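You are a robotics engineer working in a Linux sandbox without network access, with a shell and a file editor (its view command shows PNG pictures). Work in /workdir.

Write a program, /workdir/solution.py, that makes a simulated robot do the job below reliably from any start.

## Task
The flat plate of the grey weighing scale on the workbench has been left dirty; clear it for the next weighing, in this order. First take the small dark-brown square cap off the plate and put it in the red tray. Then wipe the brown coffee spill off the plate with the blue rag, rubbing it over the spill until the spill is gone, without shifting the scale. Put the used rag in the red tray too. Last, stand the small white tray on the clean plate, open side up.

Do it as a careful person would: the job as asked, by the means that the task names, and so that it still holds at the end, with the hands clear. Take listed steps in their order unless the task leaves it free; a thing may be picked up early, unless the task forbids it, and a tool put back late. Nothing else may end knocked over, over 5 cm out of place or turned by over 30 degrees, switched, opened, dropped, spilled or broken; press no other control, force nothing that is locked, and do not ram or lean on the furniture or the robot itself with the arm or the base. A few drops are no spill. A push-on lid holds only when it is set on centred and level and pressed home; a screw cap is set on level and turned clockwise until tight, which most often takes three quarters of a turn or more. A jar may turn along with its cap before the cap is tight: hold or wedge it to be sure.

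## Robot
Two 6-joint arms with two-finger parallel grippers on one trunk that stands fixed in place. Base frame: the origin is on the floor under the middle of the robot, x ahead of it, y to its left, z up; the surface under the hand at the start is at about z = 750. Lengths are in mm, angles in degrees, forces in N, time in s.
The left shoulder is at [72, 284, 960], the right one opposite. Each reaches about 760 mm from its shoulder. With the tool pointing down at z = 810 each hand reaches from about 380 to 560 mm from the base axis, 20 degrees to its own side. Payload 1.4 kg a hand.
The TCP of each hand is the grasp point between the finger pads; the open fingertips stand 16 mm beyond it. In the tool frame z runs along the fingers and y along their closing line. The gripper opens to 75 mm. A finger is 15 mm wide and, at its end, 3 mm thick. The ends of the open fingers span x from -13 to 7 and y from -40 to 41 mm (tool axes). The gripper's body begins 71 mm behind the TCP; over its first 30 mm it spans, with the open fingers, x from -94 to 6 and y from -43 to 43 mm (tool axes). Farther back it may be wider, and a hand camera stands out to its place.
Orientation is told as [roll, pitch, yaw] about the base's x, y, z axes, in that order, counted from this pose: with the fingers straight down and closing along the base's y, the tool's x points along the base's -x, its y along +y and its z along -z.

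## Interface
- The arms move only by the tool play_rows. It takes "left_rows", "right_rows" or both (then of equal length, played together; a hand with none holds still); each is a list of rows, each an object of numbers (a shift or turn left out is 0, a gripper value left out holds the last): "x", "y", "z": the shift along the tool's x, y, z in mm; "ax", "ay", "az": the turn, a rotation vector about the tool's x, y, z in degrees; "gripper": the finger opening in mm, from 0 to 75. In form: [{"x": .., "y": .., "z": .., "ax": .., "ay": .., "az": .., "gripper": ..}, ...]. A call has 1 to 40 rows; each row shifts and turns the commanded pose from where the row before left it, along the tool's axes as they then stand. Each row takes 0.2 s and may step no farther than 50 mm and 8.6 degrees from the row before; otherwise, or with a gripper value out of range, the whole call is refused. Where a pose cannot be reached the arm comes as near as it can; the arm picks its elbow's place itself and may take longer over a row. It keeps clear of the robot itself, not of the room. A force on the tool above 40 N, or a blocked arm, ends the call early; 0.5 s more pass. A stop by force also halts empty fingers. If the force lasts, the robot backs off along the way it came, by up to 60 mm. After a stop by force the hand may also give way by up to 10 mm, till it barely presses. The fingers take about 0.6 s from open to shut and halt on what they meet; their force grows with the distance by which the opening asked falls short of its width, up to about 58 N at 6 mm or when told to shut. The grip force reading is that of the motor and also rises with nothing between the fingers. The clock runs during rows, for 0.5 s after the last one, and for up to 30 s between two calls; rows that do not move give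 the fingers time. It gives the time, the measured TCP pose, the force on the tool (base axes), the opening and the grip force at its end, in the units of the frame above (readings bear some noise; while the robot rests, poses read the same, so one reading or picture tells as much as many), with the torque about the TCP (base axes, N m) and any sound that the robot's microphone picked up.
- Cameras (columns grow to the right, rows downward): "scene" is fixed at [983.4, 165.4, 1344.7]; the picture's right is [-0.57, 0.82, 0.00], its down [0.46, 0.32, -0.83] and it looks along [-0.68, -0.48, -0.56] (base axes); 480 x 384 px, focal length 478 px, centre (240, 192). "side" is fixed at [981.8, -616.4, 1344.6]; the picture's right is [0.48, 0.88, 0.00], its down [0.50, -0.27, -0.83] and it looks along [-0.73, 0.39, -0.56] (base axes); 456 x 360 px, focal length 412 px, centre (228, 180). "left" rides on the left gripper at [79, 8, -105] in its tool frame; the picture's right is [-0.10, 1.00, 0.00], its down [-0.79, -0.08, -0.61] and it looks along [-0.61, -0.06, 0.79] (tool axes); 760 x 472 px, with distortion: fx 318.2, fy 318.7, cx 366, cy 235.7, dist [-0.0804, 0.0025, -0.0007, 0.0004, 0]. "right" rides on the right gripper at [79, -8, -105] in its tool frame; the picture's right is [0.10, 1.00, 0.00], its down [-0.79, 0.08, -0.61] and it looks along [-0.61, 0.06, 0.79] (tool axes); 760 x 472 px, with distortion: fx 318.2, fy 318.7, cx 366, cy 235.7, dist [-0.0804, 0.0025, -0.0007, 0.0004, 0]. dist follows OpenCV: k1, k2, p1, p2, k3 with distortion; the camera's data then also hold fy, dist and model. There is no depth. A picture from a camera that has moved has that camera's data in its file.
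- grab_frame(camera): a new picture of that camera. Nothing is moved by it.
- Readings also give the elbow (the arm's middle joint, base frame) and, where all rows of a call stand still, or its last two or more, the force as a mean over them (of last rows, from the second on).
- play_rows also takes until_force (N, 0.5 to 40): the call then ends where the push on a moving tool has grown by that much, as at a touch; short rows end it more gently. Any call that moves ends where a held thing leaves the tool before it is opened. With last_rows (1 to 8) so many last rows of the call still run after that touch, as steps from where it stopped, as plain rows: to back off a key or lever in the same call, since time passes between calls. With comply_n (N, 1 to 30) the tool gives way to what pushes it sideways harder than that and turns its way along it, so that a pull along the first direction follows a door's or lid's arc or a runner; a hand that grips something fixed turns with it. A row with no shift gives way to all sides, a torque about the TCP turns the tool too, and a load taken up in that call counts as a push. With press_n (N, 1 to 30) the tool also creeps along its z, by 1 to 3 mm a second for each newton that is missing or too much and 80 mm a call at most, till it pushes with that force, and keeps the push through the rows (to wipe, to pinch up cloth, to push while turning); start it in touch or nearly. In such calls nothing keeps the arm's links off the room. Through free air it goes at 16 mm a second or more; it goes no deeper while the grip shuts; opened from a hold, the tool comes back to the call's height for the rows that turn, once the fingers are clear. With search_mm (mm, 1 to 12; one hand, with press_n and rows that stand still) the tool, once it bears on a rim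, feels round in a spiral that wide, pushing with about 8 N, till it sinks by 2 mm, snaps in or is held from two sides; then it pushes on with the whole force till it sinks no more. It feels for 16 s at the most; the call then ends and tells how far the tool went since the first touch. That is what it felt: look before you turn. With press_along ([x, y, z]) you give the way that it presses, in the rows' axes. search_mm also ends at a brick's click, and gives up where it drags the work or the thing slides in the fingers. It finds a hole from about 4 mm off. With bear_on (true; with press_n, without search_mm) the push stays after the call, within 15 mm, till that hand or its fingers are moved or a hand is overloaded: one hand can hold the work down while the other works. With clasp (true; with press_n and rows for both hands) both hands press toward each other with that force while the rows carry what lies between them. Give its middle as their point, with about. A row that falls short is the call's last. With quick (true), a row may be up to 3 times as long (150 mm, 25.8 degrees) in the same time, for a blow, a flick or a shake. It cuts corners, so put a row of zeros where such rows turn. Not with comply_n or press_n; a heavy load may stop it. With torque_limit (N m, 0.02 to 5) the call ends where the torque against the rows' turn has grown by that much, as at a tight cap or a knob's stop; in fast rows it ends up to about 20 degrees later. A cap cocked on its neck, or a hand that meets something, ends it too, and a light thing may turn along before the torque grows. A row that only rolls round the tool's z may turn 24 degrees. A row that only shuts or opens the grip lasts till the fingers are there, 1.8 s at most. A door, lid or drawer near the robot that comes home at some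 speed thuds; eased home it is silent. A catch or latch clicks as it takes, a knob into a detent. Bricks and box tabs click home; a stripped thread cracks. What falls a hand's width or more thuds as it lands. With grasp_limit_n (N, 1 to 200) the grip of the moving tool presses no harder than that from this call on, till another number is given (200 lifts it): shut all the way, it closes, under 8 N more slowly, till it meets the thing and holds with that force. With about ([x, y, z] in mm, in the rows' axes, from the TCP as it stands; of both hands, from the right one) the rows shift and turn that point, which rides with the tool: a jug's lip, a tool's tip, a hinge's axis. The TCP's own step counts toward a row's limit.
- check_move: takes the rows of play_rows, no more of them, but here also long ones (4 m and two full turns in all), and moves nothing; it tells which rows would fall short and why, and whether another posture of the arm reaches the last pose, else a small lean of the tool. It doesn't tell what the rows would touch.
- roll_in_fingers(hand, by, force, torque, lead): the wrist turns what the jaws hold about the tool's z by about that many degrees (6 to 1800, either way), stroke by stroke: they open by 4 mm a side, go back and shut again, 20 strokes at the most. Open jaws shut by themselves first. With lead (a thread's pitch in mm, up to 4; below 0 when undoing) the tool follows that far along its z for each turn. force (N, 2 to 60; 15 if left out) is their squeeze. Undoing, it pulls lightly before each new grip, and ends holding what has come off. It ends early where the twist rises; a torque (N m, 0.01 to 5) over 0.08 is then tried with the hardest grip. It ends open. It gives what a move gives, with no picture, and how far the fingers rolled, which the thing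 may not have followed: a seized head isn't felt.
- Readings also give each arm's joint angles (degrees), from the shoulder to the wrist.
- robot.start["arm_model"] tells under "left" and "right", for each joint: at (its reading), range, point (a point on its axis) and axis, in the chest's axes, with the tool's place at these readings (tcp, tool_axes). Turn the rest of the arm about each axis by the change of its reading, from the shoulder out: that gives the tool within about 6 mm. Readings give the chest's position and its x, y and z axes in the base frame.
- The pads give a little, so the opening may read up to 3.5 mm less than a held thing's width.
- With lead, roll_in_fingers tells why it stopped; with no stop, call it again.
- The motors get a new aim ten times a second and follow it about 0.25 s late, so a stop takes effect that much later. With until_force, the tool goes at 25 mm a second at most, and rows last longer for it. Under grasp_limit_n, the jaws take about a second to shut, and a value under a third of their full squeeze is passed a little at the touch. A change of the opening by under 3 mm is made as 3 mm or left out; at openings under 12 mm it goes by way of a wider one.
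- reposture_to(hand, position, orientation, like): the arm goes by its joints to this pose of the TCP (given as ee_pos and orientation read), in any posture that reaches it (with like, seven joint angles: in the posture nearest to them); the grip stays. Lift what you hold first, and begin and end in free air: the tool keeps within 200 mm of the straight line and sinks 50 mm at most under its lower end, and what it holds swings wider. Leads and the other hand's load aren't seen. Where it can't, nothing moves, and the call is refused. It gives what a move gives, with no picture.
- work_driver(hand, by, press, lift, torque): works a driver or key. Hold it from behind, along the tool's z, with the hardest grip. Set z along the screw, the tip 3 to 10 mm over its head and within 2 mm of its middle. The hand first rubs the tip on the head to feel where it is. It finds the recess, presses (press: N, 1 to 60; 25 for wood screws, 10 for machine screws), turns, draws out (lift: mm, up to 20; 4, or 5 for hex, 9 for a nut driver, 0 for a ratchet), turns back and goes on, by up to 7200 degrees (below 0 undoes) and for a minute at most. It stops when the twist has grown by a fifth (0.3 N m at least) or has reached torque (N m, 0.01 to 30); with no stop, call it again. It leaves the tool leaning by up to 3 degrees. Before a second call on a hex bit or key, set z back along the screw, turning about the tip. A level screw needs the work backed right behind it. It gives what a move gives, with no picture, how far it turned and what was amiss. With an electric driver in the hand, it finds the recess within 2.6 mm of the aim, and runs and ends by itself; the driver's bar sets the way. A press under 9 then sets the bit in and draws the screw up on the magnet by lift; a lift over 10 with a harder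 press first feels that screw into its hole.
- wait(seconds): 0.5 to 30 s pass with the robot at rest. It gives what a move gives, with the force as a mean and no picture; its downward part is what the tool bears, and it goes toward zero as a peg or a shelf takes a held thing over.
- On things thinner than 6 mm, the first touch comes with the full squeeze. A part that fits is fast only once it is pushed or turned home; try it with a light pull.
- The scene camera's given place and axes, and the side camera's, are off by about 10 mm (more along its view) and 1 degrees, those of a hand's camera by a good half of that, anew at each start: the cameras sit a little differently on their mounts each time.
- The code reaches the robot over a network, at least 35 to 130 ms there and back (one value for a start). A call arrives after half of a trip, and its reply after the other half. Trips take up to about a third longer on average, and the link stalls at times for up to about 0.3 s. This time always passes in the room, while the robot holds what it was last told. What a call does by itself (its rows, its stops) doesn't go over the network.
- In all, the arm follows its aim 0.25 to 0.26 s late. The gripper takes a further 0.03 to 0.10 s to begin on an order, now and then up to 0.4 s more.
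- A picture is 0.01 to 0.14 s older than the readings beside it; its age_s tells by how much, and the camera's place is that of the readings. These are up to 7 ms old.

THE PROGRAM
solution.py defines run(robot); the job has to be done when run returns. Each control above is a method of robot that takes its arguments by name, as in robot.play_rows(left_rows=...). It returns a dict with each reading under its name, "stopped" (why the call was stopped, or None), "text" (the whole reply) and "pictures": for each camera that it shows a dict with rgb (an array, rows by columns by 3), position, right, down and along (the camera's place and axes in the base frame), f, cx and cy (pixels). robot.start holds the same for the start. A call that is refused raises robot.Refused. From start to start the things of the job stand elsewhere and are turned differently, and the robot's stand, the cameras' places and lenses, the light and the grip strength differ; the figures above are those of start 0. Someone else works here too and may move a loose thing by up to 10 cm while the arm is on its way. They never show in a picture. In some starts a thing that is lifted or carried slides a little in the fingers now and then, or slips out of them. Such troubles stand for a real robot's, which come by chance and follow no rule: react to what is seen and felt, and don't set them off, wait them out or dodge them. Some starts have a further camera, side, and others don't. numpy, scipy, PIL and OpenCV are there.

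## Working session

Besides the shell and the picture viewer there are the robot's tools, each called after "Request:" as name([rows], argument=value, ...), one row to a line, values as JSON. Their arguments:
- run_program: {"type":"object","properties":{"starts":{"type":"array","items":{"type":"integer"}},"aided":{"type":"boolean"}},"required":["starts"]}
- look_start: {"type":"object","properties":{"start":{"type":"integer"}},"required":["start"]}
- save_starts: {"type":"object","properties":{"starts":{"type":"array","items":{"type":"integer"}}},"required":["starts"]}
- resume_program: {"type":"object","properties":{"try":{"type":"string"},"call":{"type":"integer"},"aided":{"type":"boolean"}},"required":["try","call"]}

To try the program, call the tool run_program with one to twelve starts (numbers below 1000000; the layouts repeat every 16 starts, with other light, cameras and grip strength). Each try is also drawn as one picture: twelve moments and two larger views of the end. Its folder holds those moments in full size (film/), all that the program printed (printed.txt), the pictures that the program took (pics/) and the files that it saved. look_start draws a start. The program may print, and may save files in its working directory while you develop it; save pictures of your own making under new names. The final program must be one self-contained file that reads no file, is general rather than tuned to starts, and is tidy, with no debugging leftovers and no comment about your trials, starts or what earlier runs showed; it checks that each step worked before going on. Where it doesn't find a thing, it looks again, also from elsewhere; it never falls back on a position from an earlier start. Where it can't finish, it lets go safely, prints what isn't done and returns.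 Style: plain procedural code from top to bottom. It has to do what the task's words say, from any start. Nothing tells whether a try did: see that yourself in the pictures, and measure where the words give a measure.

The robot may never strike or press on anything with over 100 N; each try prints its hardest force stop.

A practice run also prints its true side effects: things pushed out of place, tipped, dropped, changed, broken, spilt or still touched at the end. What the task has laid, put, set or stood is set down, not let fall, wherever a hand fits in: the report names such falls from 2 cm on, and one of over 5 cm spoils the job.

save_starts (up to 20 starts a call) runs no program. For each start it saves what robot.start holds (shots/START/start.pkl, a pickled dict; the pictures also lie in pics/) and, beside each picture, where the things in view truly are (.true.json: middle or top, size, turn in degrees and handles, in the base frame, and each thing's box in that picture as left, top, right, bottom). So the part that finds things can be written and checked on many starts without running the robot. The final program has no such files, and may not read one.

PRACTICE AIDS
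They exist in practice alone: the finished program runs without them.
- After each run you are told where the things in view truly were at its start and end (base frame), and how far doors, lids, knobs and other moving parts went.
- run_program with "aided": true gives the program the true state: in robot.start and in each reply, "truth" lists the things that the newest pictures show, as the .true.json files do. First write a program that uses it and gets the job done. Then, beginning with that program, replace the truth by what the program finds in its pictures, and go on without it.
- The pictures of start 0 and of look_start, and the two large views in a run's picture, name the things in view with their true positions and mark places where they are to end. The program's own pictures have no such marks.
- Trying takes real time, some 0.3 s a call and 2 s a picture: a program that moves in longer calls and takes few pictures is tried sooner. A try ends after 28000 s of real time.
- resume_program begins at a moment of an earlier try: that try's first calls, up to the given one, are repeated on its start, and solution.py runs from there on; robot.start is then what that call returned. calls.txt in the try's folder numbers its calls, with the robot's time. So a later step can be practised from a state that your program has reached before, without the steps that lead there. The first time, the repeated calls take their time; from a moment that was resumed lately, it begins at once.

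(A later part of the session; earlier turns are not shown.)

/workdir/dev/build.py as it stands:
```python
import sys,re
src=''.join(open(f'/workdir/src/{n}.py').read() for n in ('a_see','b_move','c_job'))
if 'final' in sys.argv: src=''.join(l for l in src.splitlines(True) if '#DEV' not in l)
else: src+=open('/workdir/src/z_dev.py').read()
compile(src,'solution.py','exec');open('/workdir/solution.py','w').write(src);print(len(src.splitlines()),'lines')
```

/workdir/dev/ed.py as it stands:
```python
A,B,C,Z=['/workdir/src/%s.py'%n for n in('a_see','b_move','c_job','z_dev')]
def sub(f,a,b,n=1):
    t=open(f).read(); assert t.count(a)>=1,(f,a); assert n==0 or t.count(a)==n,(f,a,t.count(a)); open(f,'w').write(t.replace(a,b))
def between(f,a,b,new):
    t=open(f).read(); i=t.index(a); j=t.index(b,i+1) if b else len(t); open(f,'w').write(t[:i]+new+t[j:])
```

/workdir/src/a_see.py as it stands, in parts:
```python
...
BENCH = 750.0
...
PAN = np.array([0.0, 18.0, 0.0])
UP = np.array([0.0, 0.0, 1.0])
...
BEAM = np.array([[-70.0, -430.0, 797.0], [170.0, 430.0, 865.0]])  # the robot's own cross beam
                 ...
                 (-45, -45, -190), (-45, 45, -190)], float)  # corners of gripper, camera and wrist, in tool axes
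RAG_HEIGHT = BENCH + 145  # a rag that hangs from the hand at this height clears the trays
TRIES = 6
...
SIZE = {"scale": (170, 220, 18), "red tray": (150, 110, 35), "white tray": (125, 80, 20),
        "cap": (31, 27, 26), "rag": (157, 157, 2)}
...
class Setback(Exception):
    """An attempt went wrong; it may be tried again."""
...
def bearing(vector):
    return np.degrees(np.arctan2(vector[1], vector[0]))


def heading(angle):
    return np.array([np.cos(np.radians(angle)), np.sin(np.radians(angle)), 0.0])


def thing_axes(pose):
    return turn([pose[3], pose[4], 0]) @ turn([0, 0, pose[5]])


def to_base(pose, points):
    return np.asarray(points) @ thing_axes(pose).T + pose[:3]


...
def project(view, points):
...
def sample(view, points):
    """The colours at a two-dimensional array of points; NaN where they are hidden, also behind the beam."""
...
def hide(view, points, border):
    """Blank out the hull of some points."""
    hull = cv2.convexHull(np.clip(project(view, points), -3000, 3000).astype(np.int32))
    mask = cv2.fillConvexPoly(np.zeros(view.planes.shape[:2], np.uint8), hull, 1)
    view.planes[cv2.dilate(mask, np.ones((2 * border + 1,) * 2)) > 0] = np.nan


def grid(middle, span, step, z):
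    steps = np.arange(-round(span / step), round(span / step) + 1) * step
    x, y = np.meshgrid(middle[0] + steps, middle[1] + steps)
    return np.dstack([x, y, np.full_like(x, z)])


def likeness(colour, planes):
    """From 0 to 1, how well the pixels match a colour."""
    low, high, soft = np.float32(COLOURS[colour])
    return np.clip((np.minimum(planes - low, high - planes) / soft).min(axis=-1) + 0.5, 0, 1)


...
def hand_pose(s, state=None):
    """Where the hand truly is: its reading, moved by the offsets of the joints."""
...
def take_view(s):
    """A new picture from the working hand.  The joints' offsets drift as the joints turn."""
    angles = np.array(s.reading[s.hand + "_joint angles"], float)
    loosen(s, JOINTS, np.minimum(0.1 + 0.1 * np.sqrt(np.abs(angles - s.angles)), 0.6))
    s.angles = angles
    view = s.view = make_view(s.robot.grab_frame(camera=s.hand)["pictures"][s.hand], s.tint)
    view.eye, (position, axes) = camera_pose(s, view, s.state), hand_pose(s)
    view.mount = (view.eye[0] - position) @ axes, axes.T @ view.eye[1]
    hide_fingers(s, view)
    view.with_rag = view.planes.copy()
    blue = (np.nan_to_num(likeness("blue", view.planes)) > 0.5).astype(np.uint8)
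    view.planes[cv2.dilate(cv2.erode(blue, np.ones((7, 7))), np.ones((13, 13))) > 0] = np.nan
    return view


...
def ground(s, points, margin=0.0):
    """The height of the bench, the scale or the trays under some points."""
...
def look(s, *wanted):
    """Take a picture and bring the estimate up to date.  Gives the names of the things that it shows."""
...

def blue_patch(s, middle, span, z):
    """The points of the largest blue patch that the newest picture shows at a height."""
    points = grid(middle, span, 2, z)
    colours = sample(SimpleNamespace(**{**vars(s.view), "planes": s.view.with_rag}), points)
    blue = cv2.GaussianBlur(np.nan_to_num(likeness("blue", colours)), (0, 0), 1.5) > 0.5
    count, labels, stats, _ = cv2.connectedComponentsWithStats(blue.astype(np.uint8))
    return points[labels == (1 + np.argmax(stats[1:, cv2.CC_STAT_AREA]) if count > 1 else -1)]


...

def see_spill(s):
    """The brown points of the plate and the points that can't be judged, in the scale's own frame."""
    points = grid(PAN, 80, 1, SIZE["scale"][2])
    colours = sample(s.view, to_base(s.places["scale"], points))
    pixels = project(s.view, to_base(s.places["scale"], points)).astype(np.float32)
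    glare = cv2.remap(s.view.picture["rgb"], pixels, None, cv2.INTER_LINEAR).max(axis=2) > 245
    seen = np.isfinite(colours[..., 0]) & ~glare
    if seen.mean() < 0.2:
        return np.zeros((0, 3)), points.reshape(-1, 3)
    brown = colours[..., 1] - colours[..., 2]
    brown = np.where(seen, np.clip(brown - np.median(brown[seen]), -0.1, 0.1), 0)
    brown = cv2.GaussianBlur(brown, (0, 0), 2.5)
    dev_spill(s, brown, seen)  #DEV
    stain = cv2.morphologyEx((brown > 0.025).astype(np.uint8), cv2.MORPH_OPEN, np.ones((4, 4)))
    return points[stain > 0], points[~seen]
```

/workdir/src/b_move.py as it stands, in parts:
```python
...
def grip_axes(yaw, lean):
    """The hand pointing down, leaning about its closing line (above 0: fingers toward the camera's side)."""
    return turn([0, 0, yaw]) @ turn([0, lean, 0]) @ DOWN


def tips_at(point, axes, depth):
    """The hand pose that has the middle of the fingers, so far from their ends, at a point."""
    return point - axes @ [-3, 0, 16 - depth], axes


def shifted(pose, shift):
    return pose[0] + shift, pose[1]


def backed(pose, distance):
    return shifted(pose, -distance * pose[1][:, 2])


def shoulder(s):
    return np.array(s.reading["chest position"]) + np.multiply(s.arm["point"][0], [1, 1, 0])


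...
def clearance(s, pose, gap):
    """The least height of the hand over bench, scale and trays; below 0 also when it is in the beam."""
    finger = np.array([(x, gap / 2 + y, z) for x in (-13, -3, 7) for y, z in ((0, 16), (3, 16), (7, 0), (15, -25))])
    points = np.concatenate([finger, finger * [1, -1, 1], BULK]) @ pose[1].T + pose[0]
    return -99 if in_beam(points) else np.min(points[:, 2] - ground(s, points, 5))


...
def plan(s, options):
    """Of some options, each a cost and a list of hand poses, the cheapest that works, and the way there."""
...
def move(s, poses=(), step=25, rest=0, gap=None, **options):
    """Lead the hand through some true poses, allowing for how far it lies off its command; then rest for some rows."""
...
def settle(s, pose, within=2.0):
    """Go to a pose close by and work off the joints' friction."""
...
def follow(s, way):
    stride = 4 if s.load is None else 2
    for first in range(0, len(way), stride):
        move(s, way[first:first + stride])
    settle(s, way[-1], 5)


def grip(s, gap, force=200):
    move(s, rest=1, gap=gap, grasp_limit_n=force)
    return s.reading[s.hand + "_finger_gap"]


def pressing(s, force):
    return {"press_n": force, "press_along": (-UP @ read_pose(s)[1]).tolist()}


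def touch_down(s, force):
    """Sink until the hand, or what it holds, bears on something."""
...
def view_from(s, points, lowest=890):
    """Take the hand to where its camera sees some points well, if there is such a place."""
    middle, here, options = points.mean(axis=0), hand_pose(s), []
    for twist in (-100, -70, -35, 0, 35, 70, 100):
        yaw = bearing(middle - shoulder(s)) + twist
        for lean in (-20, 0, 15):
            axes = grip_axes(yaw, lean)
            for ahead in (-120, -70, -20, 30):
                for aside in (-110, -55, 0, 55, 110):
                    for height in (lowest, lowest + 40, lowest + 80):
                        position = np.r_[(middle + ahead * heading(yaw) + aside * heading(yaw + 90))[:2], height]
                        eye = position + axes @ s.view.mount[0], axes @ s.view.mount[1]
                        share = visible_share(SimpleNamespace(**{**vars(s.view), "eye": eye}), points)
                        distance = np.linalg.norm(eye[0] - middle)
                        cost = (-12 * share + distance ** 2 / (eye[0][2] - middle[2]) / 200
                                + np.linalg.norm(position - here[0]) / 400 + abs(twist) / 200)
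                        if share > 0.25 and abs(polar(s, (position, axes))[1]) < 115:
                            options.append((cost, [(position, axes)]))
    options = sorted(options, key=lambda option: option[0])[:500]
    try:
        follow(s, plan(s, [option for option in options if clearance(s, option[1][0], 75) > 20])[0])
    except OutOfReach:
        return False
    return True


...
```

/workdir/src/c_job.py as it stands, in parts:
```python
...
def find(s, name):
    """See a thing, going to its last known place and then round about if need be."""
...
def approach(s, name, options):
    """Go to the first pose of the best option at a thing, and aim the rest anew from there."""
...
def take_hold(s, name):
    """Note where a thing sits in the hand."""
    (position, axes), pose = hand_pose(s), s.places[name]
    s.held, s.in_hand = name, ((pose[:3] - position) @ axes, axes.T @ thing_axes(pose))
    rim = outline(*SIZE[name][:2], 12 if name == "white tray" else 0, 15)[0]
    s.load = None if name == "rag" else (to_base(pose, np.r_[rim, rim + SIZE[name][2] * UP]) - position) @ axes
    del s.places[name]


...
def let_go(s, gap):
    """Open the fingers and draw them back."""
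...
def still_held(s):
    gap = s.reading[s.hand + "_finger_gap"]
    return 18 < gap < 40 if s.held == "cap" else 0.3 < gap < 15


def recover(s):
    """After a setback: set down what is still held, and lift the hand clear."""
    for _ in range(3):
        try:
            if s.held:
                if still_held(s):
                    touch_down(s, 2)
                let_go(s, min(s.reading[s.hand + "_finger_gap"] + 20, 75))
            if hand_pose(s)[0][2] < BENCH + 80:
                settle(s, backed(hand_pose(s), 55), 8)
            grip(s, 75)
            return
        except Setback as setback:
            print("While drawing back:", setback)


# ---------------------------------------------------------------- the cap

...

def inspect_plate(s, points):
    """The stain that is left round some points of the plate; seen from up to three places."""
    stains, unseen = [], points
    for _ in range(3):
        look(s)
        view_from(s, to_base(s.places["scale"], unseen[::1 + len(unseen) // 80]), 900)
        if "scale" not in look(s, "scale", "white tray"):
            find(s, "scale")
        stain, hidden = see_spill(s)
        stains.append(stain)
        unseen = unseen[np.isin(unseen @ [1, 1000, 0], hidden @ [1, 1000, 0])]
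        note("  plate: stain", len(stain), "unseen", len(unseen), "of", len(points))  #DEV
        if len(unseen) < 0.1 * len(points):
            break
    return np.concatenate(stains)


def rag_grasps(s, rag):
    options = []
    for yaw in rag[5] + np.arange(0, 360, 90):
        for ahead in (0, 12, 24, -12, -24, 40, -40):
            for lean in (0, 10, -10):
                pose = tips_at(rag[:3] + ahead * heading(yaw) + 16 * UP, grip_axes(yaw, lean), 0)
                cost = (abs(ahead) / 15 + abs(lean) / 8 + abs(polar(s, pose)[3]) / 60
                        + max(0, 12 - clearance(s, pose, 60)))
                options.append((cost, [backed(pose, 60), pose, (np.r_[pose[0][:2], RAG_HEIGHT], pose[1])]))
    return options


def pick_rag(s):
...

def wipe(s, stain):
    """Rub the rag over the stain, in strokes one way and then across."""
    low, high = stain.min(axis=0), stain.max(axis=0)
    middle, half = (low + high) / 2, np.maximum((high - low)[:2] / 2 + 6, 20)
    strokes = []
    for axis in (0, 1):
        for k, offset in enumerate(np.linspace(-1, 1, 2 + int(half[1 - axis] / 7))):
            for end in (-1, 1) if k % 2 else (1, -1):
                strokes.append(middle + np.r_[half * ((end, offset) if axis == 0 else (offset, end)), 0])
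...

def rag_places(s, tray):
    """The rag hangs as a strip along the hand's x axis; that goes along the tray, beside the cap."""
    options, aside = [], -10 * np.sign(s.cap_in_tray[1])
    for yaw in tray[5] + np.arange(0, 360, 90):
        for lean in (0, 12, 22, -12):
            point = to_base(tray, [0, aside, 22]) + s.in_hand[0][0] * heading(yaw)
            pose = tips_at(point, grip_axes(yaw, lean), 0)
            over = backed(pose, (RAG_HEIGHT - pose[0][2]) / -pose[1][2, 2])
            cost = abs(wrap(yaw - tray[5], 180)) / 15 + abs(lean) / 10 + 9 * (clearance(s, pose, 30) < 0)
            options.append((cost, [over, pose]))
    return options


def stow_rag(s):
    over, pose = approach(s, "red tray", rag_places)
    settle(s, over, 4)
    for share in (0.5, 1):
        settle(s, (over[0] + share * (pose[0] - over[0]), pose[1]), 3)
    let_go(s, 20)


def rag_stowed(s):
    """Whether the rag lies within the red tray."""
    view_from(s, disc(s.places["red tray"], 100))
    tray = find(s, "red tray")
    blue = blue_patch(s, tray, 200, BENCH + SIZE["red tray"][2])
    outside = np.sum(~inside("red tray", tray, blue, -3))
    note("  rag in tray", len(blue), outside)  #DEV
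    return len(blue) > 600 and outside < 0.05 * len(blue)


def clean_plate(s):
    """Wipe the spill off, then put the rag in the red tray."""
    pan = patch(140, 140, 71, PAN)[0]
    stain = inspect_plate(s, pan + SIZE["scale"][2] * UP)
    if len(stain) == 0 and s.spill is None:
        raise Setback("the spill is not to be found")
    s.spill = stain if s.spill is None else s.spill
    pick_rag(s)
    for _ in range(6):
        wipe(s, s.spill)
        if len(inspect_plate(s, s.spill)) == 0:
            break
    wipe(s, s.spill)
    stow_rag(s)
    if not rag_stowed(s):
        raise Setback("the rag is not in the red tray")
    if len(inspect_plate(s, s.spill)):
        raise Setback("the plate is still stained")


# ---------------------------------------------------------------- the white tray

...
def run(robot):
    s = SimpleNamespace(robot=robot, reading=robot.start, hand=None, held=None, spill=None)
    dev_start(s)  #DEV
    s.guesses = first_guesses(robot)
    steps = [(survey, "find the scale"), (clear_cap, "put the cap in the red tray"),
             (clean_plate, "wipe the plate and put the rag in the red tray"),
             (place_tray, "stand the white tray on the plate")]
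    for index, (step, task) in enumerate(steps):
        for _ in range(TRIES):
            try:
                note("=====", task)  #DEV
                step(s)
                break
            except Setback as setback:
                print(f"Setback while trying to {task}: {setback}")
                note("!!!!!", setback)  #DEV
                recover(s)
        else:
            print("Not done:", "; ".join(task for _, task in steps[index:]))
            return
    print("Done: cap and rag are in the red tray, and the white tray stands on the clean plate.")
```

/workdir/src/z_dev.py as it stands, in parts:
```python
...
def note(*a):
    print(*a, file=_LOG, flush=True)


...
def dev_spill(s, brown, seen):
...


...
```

View /workdir/dev/t.png

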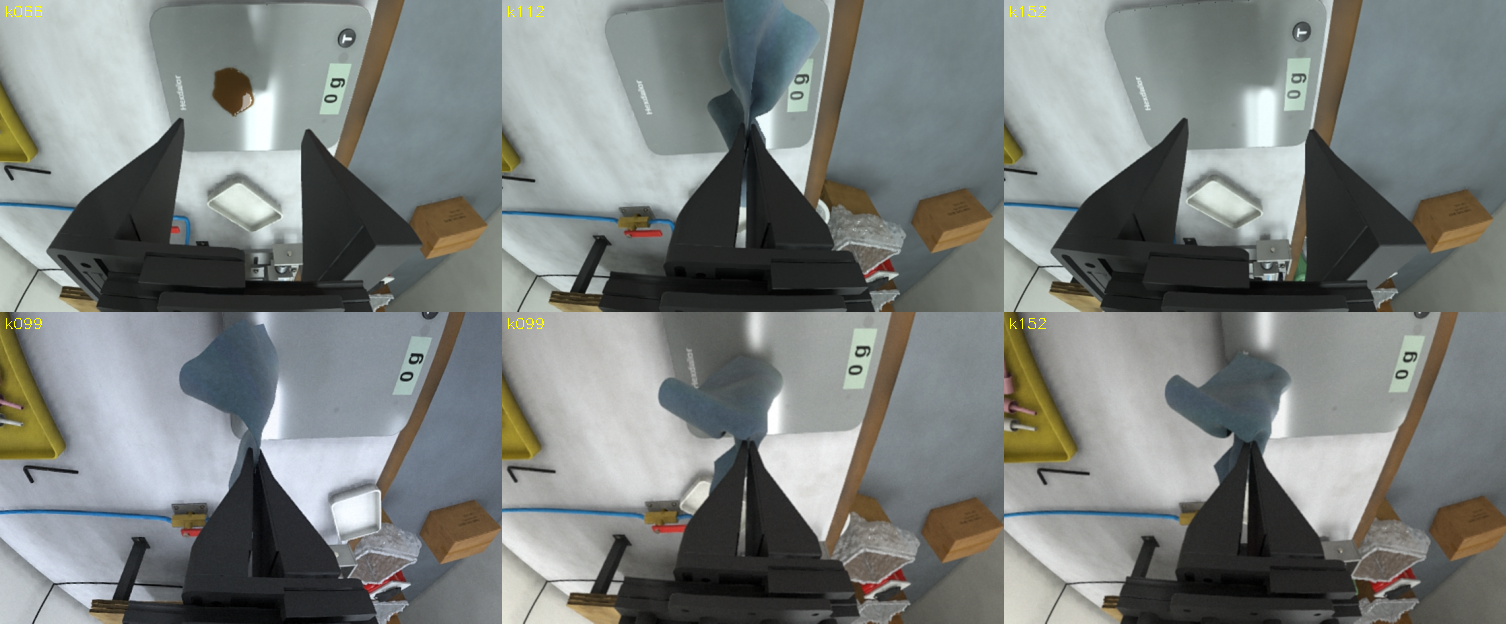

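```bash
cd /workdir && awk '/\[155\]/{f=1} f{print} /!!!!!/{if(f)exit}' runs/012_start1/log.txt | sed 's/\[ */[/g; s/  */ /g' | cut -c1-230 | head -50; grep -n "option\|check " runs/012_start1/log.txt | sed -n 1,30p | sed 's/\[ */[/g; s/  */ /g' | cut -c1-200
```

```text
 [155] 151.6 move [361.5 275.4 895.3] [43.4 0.1 -0.2 -0. ] off [-0.4 -0.7 -0.3] F [-1.6, -0.8, -2.6] gap 3.3 10.1 
 wide scale 0.26 0.25 [197.8 331.1 750. 0. 0. 315. ]
 search scale 0.27 (array([197.8, 331.1, 750.2, -0.1, -0. , 315.5]), False)
 search red tray 0.0 None
 search white tray -1.0 None
 fit {'scale': array([0.3, 0.3])}
 [156] look ['scale'] dq [0.2 -0.2 0. -0.2 -1.4 1. 3.5] tcp err [8.8 -0.3 0.5] mount [-0.4 -0.8 -0.2 7. 8.4 -13.2]
 scale [197.8 331.1 750.2 -0.1 -0. 315.5] err [6.8 -0.9 0.2] yaw 0.5 rel [0. 0. 0.] tilt 0 
 option 9.67 12.14 [267.7 347.2 796.2] [213. 12.8 -163.8 64.6 0. 0. -0. ]
 check 0 0 6 21 left hand would fall short: row 8, 9, 10, 14, 18, 19, 20, 21 (row 8: the arm would meet the robot's body; short by 65.0 mm and 0.0 degrees; no clear p
 option 12.2 10.38 [267.4 353.2 796.2] [214.1 14.3 -163.8 93. 0. 22. -0. ]
 check 0 0 8 23 left hand would fall short: row 9, 10, 11, 12, 13, 15, 16, 17, 18, 19, 20, 21, 22, 23 (row 9: the arm would meet the robot's body; short by 56.0 mm an
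 option 11.87 11.81 [270.8 347.9 796.2] [216.1 12.8 -163.8 -55.4 -0. 22. -0. ]
 check 0 0 7 22 left hand would fall short: row 9, 10, 19, 20, 21, 22 (row 9: the arm would meet the robot's body; short by 47.0 mm and 0.0 degrees; no clear posture 
 option 10.53 14.34 [268.8 350. 796.5] [214.7 13.4 -163.5 -26. 0. 12. -0. ]
 check 0 0 5 20 left hand would fall short: row 7, 8, 9, 17, 18, 19, 20 (row 7: the arm would meet the robot's body; short by 49.0 mm and 0.0 degrees; no clear postur
 option 10.53 16.31 [264.2 345.5 795.2] [209.1 12.5 -164.8 34.9 -0. -12. -0. ]
 check 0 0 6 21 left hand would fall short: row 6, 7, 8, 9, 10, 11, 12, 13, 14, 15, 16, 17, 18, 19, 20, 21 (row 6: the arm would meet the robot's body; short by 12.0 
 option 10.87 16.74 [268.5 350.5 796.5] [214.5 13.6 -163.5 63.8 0. 12. -0. ]
 check 0 0 6 21 left hand would fall short: row 8, 9, 18, 19, 20, 21 (row 8: the arm would meet the robot's body; short by 61.0 mm and 0.0 degrees; no clear posture r
 option 11.2 16.59 [268.3 350.5 796.5] [214.3 13.6 -163.5 93.8 0. 12. -0. ]
 check 0 0 7 22 left hand would fall short: row 8, 9, 10, 11, 12, 14, 15, 16, 17, 18, 19, 20, 21, 22 (row 8: the arm would meet the robot's body; short by 38.0 mm and
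 option 10.87 18.11 [268.7 349.8 796.5] [214.5 13.4 -163.5 -56. 0. 12. -0. ]
 check 0 0 7 22 left hand would fall short: row 9, 10, 19, 20, 21, 22 (row 9: the arm would meet the robot's body; short by 51.0 mm and 0.0 degrees; no clear posture 
 option 11.53 18.07 [271.5 349.4 796.2] [217.2 13.1 -163.8 -25.7 0. 22. -0. ]
 check 0 0 5 20 left hand would fall short: row 7, 8, 17, 18, 19, 20 (row 7: the arm would meet the robot's body; short by 48.0 mm and 0.0 degrees; no clear posture r
 option 10.0 20.81 [267.5 353. 796.2] [214.1 14.3 -163.8 -86.9 0. 0. 0. ]
 check 0 0 9 24 left hand would fall short: row 11, 12, 13, 17, 21, 22, 23, 24 (row 11: the arm would meet the robot's body; short by 67.0 mm and 0.0 degrees; no clea
 option 11.2 20.27 [266.5 356.1 795.2] [214. 15.2 -164.8 -87.8 -0. -12. 0. ]
 check 0 0 10 25 left hand would fall short: row 11, 12, 13, 14, 18, 22, 23, 24, 25 (row 11: the arm would meet the robot's body; short by 10.0 mm and 0.0 degrees; no 
 option 9.33 22.35 [265.5 350.8 796.2] [211.6 13.8 -163.8 -26.5 0. 0. -0. ]
 check 0 0 6 21 left hand would fall short: row 8, 9, 10, 18, 19, 20, 21 (row 8: the arm would meet the robot's body; short by 54.0 mm and 0.0 degrees; no clear postu
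 option 11.87 20.16 [269.1 353.2 796.2] [215.7 14.3 -163.8 63.1 0. 22. -0. ]
 check 0 0 7 22 left hand would fall short: row 9, 10, 19, 20, 21, 22 (row 9: the arm would meet the robot's body; short by 60.0 mm and 0.0 degrees; no clear posture 
 option 9.0 23.27 [265.5 349.2 796.2] [211.3 13.4 -163.8 4. 0. 0. -0. ]
 check 0 0 6 21 left hand would fall short: row 6, 7, 8, 9, 10, 11, 12, 13, 14, 15, 16, 17, 18, 19, 20, 21 (row 6: the arm would meet the robot's body; short by 14.0 
 option 10.87 21.9 [267. 344. 795.2] [211.6 12. -164.8 65.4 -0. -12. -0. ]
 check 0 0 6 21 left hand would fall short: row 7, 8, 9, 10, 14, 18, 19, 20, 21 (row 7: the arm would meet the robot's body; short by 9.0 mm and 0.0 degrees; no clear
 option 9.33 23.88 [266.4 347.9 796.2] [211.8 13. -163.8 34.4 0. 0. -0. ]
 check 0 0 6 21 left hand would fall short: row 7, 8, 9, 10, 13, 14, 15, 16, 18, 19, 20, 21 (row 7: the arm would meet the robot's body; short by 85.0 mm and 0.0 degr
 option 9.67 12.14 [267.7 347.2 796.2] [213. 12.8 -163.8 64.6 0. 0. -0. ]
 check 0 0 6 21 left hand would fall short: row 8, 9, 10, 18, 19, 20, 21 (row 8: the arm would meet the robot's body; short by 65.0 mm and 0.0 degrees; no clear postu
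 option 12.2 10.38 [267.4 353.2 796.2] [214.1 14.3 -163.8 93. 0. 22. -0. ]
 check 0 0 8 23 left hand would fall short: row 9, 10, 11, 12, 13, 15, 16, 17, 18, 19, 20, 21, 22, 23 (row 9: the arm would meet the robot's body; short by 56.0 mm an
 option 11.87 11.81 [270.8 347.9 796.2] [216.1 12.8 -163.8 -55.4 -0. 22. -0. ]
 check 0 0 7 22 left hand would fall short: row 9, 10, 19, 20, 21, 22 (row 9: the arm would meet the robot's body; short by 47.0 mm and 0.0 degrees; no clear posture 
 option 10.53 14.34 [268.8 350. 796.5] [214.7 13.4 -163.5 -26. 0. 12. -0. ]
 check 0 0 5 20 left hand would fall short: row 7, 8, 9, 17, 18, 19, 20 (row 7: the arm would meet the robot's body; short by 49.0 mm and 0.0 degrees; no clear postur
 option 10.53 16.31 [264.2 345.5 795.2] [209.1 12.5 -164.8 34.9 -0. -12. -0. ]
 check 0 0 6 21 left hand would fall short: row 6, 7, 8, 9, 10, 11, 12, 13, 14, 15, 16, 17, 18, 19, 20, 21 (row 6: the arm would meet the robot's body; short by 12.0 
6: option 0.0 0.04 [272. -180. 978.3] [243.6 29.5 18.3 -29.5 0. 0. 0. ]
7: check 0 0 7 8 every row is in reach
10: option -7.08 0.0 [226.2 246.5 970. ] [174.6 -17.9 10. -58.2 -0. -20. 0. ]
11: check 0 0 6 7 every row is in reach
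25: option -4.32 0.0 [256.3 245.8 890. ] [203.6 -15.5 -70. 32.7 0. 15. -0. ]
26: check 0 0 7 8 every row is in reach
66: option 1.49 0.0 [216.6 299.9 826.4] [156.6 -0.1 -133.6 62.1 0. 12. -0. ]
67: check 0 0 3 15 left hand would fall short: row 4, 8 (row 4: the arm would meet the robot's body; short by 27.0 mm and 0.0 degrees; another posture of the arm reaches
68: option 2.15 0.0 [217.4 301.4 826.5] [157.4 0.5 -133.5 61.5 -0. 22. -0. ]
69: check 0 0 3 15 left hand would fall short: row 8 (row 8: the arm would meet the robot's body; short by 5.0 mm and 0.0 degrees; another posture of the arm reaches the
70: option 1.78 0.41 [217.6 300.6 826.5] [157.6 0.2 -133.5 -28.2 0. 22. -0. ]
71: check 0 0 4 16 every row is in reach
120: option 1.27 0.24 [277.5 173.9 841.6] [251.5 -30.1 -118.4 72.5 0. 22.1 0. ]
121: check 0 0 8 20 every row is in reach
162: option -8.44 0.0 [317.2 298.9 900. ] [257.2 -0.3 -60. 51.5 0. 15. 0. ]
163: check 0 0 5 6 every row is in reach
185: option -4.07 0.01 [270.5 384.7 900. ] [226.9 21.9 -60. 100.2 0. -20. 0. ]
186: check 0 0 5 6 every row is in reach
207: option -9.08 0.0 [321.6 352.6 970. ] [266.8 11.3 10. -60.3 0. -20. 0. ]
208: check 0 0 11 12 every row is in reach
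221: option 4.59 1.84 [354.2 276.9 895. ] [295.1 -4.5 -65. -40.5 0. -10. -0. ]
222: check 0 0 5 17 every row is in reach
278: option 11.87 10.88 [272.4 347.8 796.2] [217.7 12.6 -163.8 -55.6 0. 22. 0. ]
279: check 0 0 4 19 left hand would fall short: row 6, 7, 16, 17, 18, 19 (row 6: the arm would meet the robot's body; short by 44.0 mm and 0.0 degrees; no clear posture r
280: option 9.67 13.72 [269.4 347. 796.2] [214.6 12.6 -163.8 64.4 0. 0. 0. ]
281: check 0 0 7 22 left hand would fall short: row 9, 10, 19, 20, 21, 22 (row 9: the arm would meet the robot's body; short by 62.0 mm and 0.0 degrees; no clear posture 
282: option 12.2 11.97 [269.1 353. 796.2] [215.7 14.2 -163.8 92.8 -0. 22. 0. ]
283: check 0 0 8 23 left hand would fall short: row 9, 10, 11, 12, 13, 15, 16, 17, 18, 19, 20, 21, 22, 23 (row 9: the arm would meet the robot's body; short by 52.0 mm an
284: option 10.87 15.06 [270.2 350.3 796.5] [216.1 13.4 -163.5 63.6 0. 12. 0. ]
285: check 0 0 7 22 left hand would fall short: row 9, 10, 19, 20, 21, 22 (row 9: the arm would meet the robot's body; short by 58.0 mm and 0.0 degrees; no clear posture 
```

```bash
cd /workdir && grep -h "rag in tray" runs/*/log.txt; cp -r src dev/src_v2 && cat > dev/e1.py <<'EOF'
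import sys; sys.path.insert(0,'dev')
from ed import *
sub(A,'''    view.with_rag = view.planes.copy()
''','''    view.with_rag = view.planes.copy()
    if s.held == "rag":
        strip = np.array([(x, y, 16) for x in (-50, 55) for y in (-40, 40)]) @ axes.T + position
        hide(view, np.r_[strip, strip - 100 * UP], 0)
''')
between(A,'def see_spill(s):',None,'''def see_brown(s, points):
    """How much browner than the plate a square grid of its points is; NaN where they can't be judged."""
    points = to_base(s.places["scale"], points)
    colours = sample(s.view, points)
    glare = cv2.remap(s.view.picture["rgb"], project(s.view, points).astype(np.float32), None, cv2.INTER_LINEAR)
    seen = np.isfinite(colours[..., 0]) & (glare.max(axis=2) < 245)
    if seen.mean() < 0.15:
        return np.full(seen.shape, np.nan)
    brown = colours[..., 1] - colours[..., 2]
    brown = np.where(seen, np.clip(brown - np.median(brown[seen]), -0.1, 0.1), 0)
    dev_spill(s, cv2.GaussianBlur(brown, (0, 0), 2.5), seen)  #DEV
    return np.where(seen, cv2.GaussianBlur(brown, (0, 0), 2.5), np.nan)
''')
sub(A,'''    blue = cv2.GaussianBlur(np.nan_to_num(likeness("blue", colours)), (0, 0), 1.5) > 0.5
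    count, labels, stats, _ = cv2.connectedComponentsWithStats(blue.astype(np.uint8))
    return points[labels == (1 + np.argmax(stats[1:, cv2.CC_STAT_AREA]) if count > 1 else -1)]
''','''    return points[largest_patch(cv2.GaussianBlur(np.nan_to_num(likeness("blue", colours)), (0, 0), 1.5) > 0.5)]
''')
sub(A,'''def blue_patch(''','''def largest_patch(mask):
    count, labels, stats, _ = cv2.connectedComponentsWithStats(mask.astype(np.uint8))
    return labels == (1 + np.argmax(stats[1:, cv2.CC_STAT_AREA]) if count > 1 else -1)


def blue_patch(''')
sub(A,'''RAG_HEIGHT =''','''FINGER = np.array([(x, y, z) for z, back, thick in ((16, -13, 3), (6, -20, 5), (-4, -28, 8), (-14, -35, 11),
                                                    (-24, -43, 15), (-34, -50, 17), (-44, -58, 20))
                   for x, y in ((7, 0), (7, thick), (-3, thick), (back, 0), (back, 3))], float)
RAG_HEIGHT =''')
sub(B,'''    finger = np.array([(x, gap / 2 + y, z) for x in (-13, -3, 7) for y, z in ((0, 16), (3, 16), (7, 0), (15, -25))])
''','''    finger = FINGER + [0, gap / 2, 0]
''')
sub(B,'''for aside in (-110, -55, 0, 55, 110):''','''for aside in (-150, -100, -50, 0, 50, 100, 150):''')
sub(C,'''    s.held, s.in_hand = name, ((pose[:3] - position) @ axes, axes.T @ thing_axes(pose))
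''','''    if s.held is None:
        s.taken_at = position, axes
    s.held, s.in_hand = name, ((pose[:3] - position) @ axes, axes.T @ thing_axes(pose))
''')
between(C,'def recover(s):','# ---------------------------------------------------------------- the cap','''def put_back(s):
    """Set the held thing down where it was taken from; if there is no way, then where the hand is."""
    position, axes = hand_pose(s)
    try:
        follow(s, plan(s, [(0, [(np.r_[s.taken_at[0][:2], position[2]], s.taken_at[1])])])[0])
        pose = s.taken_at
    except OutOfReach:
        pose = np.r_[position[:2], ground(s, position[None], 30)[0] + 25], axes
    settle(s, shifted(pose, 8 * UP), 5)
    touch_down(s, 3)


def recover(s):
    """After a setback: set down what is still held, and lift the hand clear."""
    for attempt in range(3):
        try:
            if s.held:
                if still_held(s) and attempt < 2:
                    put_back(s)
                let_go(s, min(s.reading[s.hand + "_finger_gap"] + 20, 75))
            if hand_pose(s)[0][2] < BENCH + 80:
                settle(s, backed(hand_pose(s), 55), 8)
            grip(s, 75)
            return
        except Setback as setback:
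            print("While drawing back:", setback)


''')
between(C,'def inspect_plate(s, points):','def rag_grasps','''def find_stain(s, middle, radius, least):
    """Middle and radius of the largest stain within a circle on the plate, in the scale's frame; None if clean."""
    points = grid(PAN, 70, 1, SIZE["scale"][2])
    within, brown = np.linalg.norm(points[..., :2] - middle[:2], axis=2) < radius, np.full(points.shape[:2], np.nan)
    for _ in range(3):
        unseen = points[within & np.isnan(brown)]
        if len(unseen) < 0.15 * within.sum():
            break
        look(s)
        view_from(s, to_base(s.places["scale"], unseen[::1 + len(unseen) // 80]), 900)
        if "scale" not in look(s, "scale", "white tray"):
            find(s, "scale")
        brown = np.fmin(brown, see_brown(s, points))
        note("  plate: unseen", np.isnan(brown[within]).mean(), "max", np.nanmax(np.r_[0, brown[within]]))  #DEV
    stain = points[largest_patch(within & (brown > least))]
    if len(stain) < 40:
        return None
    centre, extent = cv2.minEnclosingCircle(stain[:, :2].astype(np.float32))
    note("  stain", len(stain), centre, extent)  #DEV
    return np.r_[centre, SIZE["scale"][2]], extent


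''')
between(C,'def wipe(s, stain):','def rag_places','''def beside_beam(points, room):
    """Points of the plate, kept so far in front of the robot's beam."""
    return np.c_[np.maximum(points[:, 0], BEAM[1, 0] + room), points[:, 1:]]


def wipe_poses(s, scale):
    """Over the spill, on its middle and round its edge."""
    middle, options = to_base(scale, s.spill[0]), []
    rim = np.array([middle + (s.spill[1] + 4) * heading(angle) for angle in (0, 90, -90, 135, -135, 180)])
    for room in (8, 16, 24, 32):
        points = beside_beam(np.r_[[middle], rim], room)
        for twist in range(-90, 91, 30):
            for lean in (0, 12, 22, 32, -12):
                axes = grip_axes(bearing(middle - shoulder(s)) + twist, lean)
                poses = [tips_at(point + 12 * UP, axes, 0) for point in points]
                over = backed(poses[0], (RAG_HEIGHT - poses[0][0][2]) / -axes[2, 2])
                cost = (abs(twist) / 90 + abs(lean) / 10 + (points[-1, 0] - rim[-1, 0]) / 5
                        + 9 * (min(clearance(s, pose, 0) for pose in poses) < 0))
                options.append((cost, [over, *poses]))
        if rim[-1, 0] > BEAM[1, 0] + 32:
            break
    return options


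def wipe(s):
    """Rub the rag over the spill, in strokes one way and then across."""
    over, pose, *rim = approach(s, "scale", wipe_poses)
    settle(s, pose, 4)
    touch_down(s, 4)
    position, axes = hand_pose(s)
    middle, radius, strokes = to_base(s.places["scale"], s.spill[0]), max(s.spill[1], 15) + 6, []
    for along in (heading(90), heading(0)):
        for k, offset in enumerate(np.linspace(-0.9, 0.9, 2 + int(radius / 7))):
            for end in (-1, 1) if k % 2 else (1, -1):
                strokes.append(middle + radius * (offset * np.cross(along, UP) + end * np.sqrt(1.1 - offset ** 2) * along))
    path = [tips_at(point, axes, 0)[0] for point in strokes]
    path = [(np.array([max(x, rim[-1][0][0]), y, position[2]]), axes) for x, y, _ in path]
    move(s, path, step=14, **pressing(s, 4))
    settle(s, backed(hand_pose(s), 30), 10)
    settle(s, over, 10)
    if not still_held(s):
        raise Setback("the rag has slipped out")


''')
between(C,'def clean_plate(s):','# ---------------------------------------------------------------- the white tray','''def wipe_spill(s):
    """Wipe until no trace of the spill is seen, and then once more."""
    for _ in range(4):
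        wipe(s)
        if find_stain(s, s.spill[0], s.spill[1] + 3, 0.03) is None:
            break
    wipe(s)
    s.wiped = True


def clean_plate(s):
    """Wipe the spill off, then put the rag in the red tray."""
    stain = find_stain(s, PAN, 70, 0.07)
    if stain:
        s.spill, s.wiped = s.spill if s.spill and not s.wiped else stain, False
    if s.spill is None:
        raise Setback("the spill is not to be found")
    if s.wiped and rag_stowed(s):
        return
    pick_rag(s)
    if not s.wiped:
        wipe_spill(s)
    stow_rag(s)
    if not rag_stowed(s):
        raise Setback("the rag is not in the red tray")
    if find_stain(s, PAN, 70, 0.07):
        raise Setback("the plate is still stained")


''')
sub(C,'held=None, spill=None)','held=None, spill=None, wiped=False)')
sub(C,'outside < 0.05 * len(blue)','outside < 0.1 * len(blue)')
EOF
python3 dev/e1.py && python3 dev/build.py
```

```text
  rag in tray 1528 0
  rag in tray 1035 0
  rag in tray 713 0
  rag in tray 1002 9
1373 lines
```

```bash
cd /workdir && python3 - <<'EOF'
import sys; sys.path.insert(0,'dev')
from ed import *
sub(C,'len(blue) > 600 and','len(blue) > 300 and')
EOF
python3 dev/build.py
```

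```text
1373 lines
```

Request:
run_program(starts=[1], aided=true)

```text
start 1: the program ran to its end; ended at 300 s after 225 calls; force stops 0; side effects: none; picture: runs/013_start1/film.png
truly, at the start (base frame, mm): square bottle cap middle [205.0, 300.0, 781.0], turned 61.0 degrees; reject tray middle [247.0, 124.0, 767.0], turned -48.0 degrees; cleaning rag middle [375.0, 245.0, 751.0], its own corners [[261.0, 242.0, 751.0], [374.0, 134.0, 751.0], [485.0, 245.0, 753.0], [371.0, 354.0, 751.0]], 100% lying open; weighing tray middle [55.0, 501.0, 760.0], turned -7.0 degrees; kitchen scale pan top [204.0, 345.0, 768.0], turned -45.0 degrees; kitchen scale middle [191.0, 332.0, 759.0], turned -45.0 degrees; kitchen scale tare button middle [169.0, 233.0, 769.0], slid to -0.0 (shut 0.0, open 2.0); middle press air lever middle [145.0, 614.0, 794.0], turned to 0.0 degrees (shut 90.0, open 0.0); wand stem middle [483.0, 574.0, 763.0], turned 20.0 degrees; wand stem middle [458.0, 616.0, 763.0], turned -68.0 degrees; parts tray middle [488.0, 615.0, 762.0], turned -48.0 degrees; wand stem middle [452.0, 645.0, 763.0], turned -61.0 degrees; wand stem middle [514.0, 631.0, 763.0], turned 39.0 degrees; right press trigger middle [583.0, 192.0, 785.0], slid to -0.0 (shut 0.0, open 3.0); hex key middle [375.0, 714.0, 752.0], turned 35.0 degrees; tip tray middle [661.0, 541.0, 757.0], turned 45.0 degrees
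truly, at the end (base frame, mm): square bottle cap middle [205.0, 135.0, 767.0], turned 140.0 degrees; reject tray middle [252.0, 129.0, 767.0], turned -48.0 degrees; cleaning rag middle [262.0, 138.0, 769.0], its own corners [[242.0, 206.0, 755.0], [228.0, 130.0, 758.0], [301.0, 75.0, 786.0], [305.0, 105.0, 758.0]], 32% lying open; weighing tray middle [210.0, 345.0, 778.0], turned -90.0 degrees; kitchen scale pan top [204.0, 345.0, 768.0], turned -45.0 degrees; kitchen scale middle [191.0, 332.0, 759.0], turned -45.0 degrees; kitchen scale tare button middle [169.0, 233.0, 769.0], slid to -0.0 (shut 0.0, open 2.0); staking pin middle [563.0, 265.0, 796.0], slid to -0.0 (shut 0.0, open 6.0); right press trigger middle [583.0, 192.0, 785.0], slid to -0.0 (shut 0.0, open 3.0); wand stem middle [483.0, 574.0, 763.0], turned 20.0 degrees; staking pin middle [657.0, 170.0, 796.0], slid to -0.0 (shut 0.0, open 6.0); wand stem middle [458.0, 616.0, 763.0], turned -68.0 degrees; parts tray middle [488.0, 615.0, 762.0], turned -48.0 degrees; middle press air lever middle [145.0, 614.0, 794.0], turned to 0.0 degrees (shut 90.0, open 0.0); wand stem middle [452.0, 645.0, 763.0], turned -61.0 degrees; wand stem middle [514.0, 631.0, 763.0], turned 39.0 degrees
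truly, parts that move: kitchen scale tare button slides from 0 (shut) to 2 (open) mm: -0 at the start, -0 to -0 on the way, -0 at the end; middle press air lever turns from 90 (shut) to 0 (open) degrees: 0 at the start, 0 to 0 on the way, 0 at the end; right press trigger slides from 0 (shut) to 3 (open) mm: -0 at the start, -0 to -0 on the way, -0 at the end; staking pin slides from 0 (shut) to 6 (open) mm: -0 at the start, -0 to -0 on the way, -0 at the end; middle press trigger slides from 0 (shut) to 3 (open) mm: -0 at the start, -0 to -0 on the way, -0 at the end
Setback while trying to wipe the plate and put the rag in the red tray: the rag is not in the red tray
Done: cap and rag are in the red tray, and the white tray stands on the clean plate.
```

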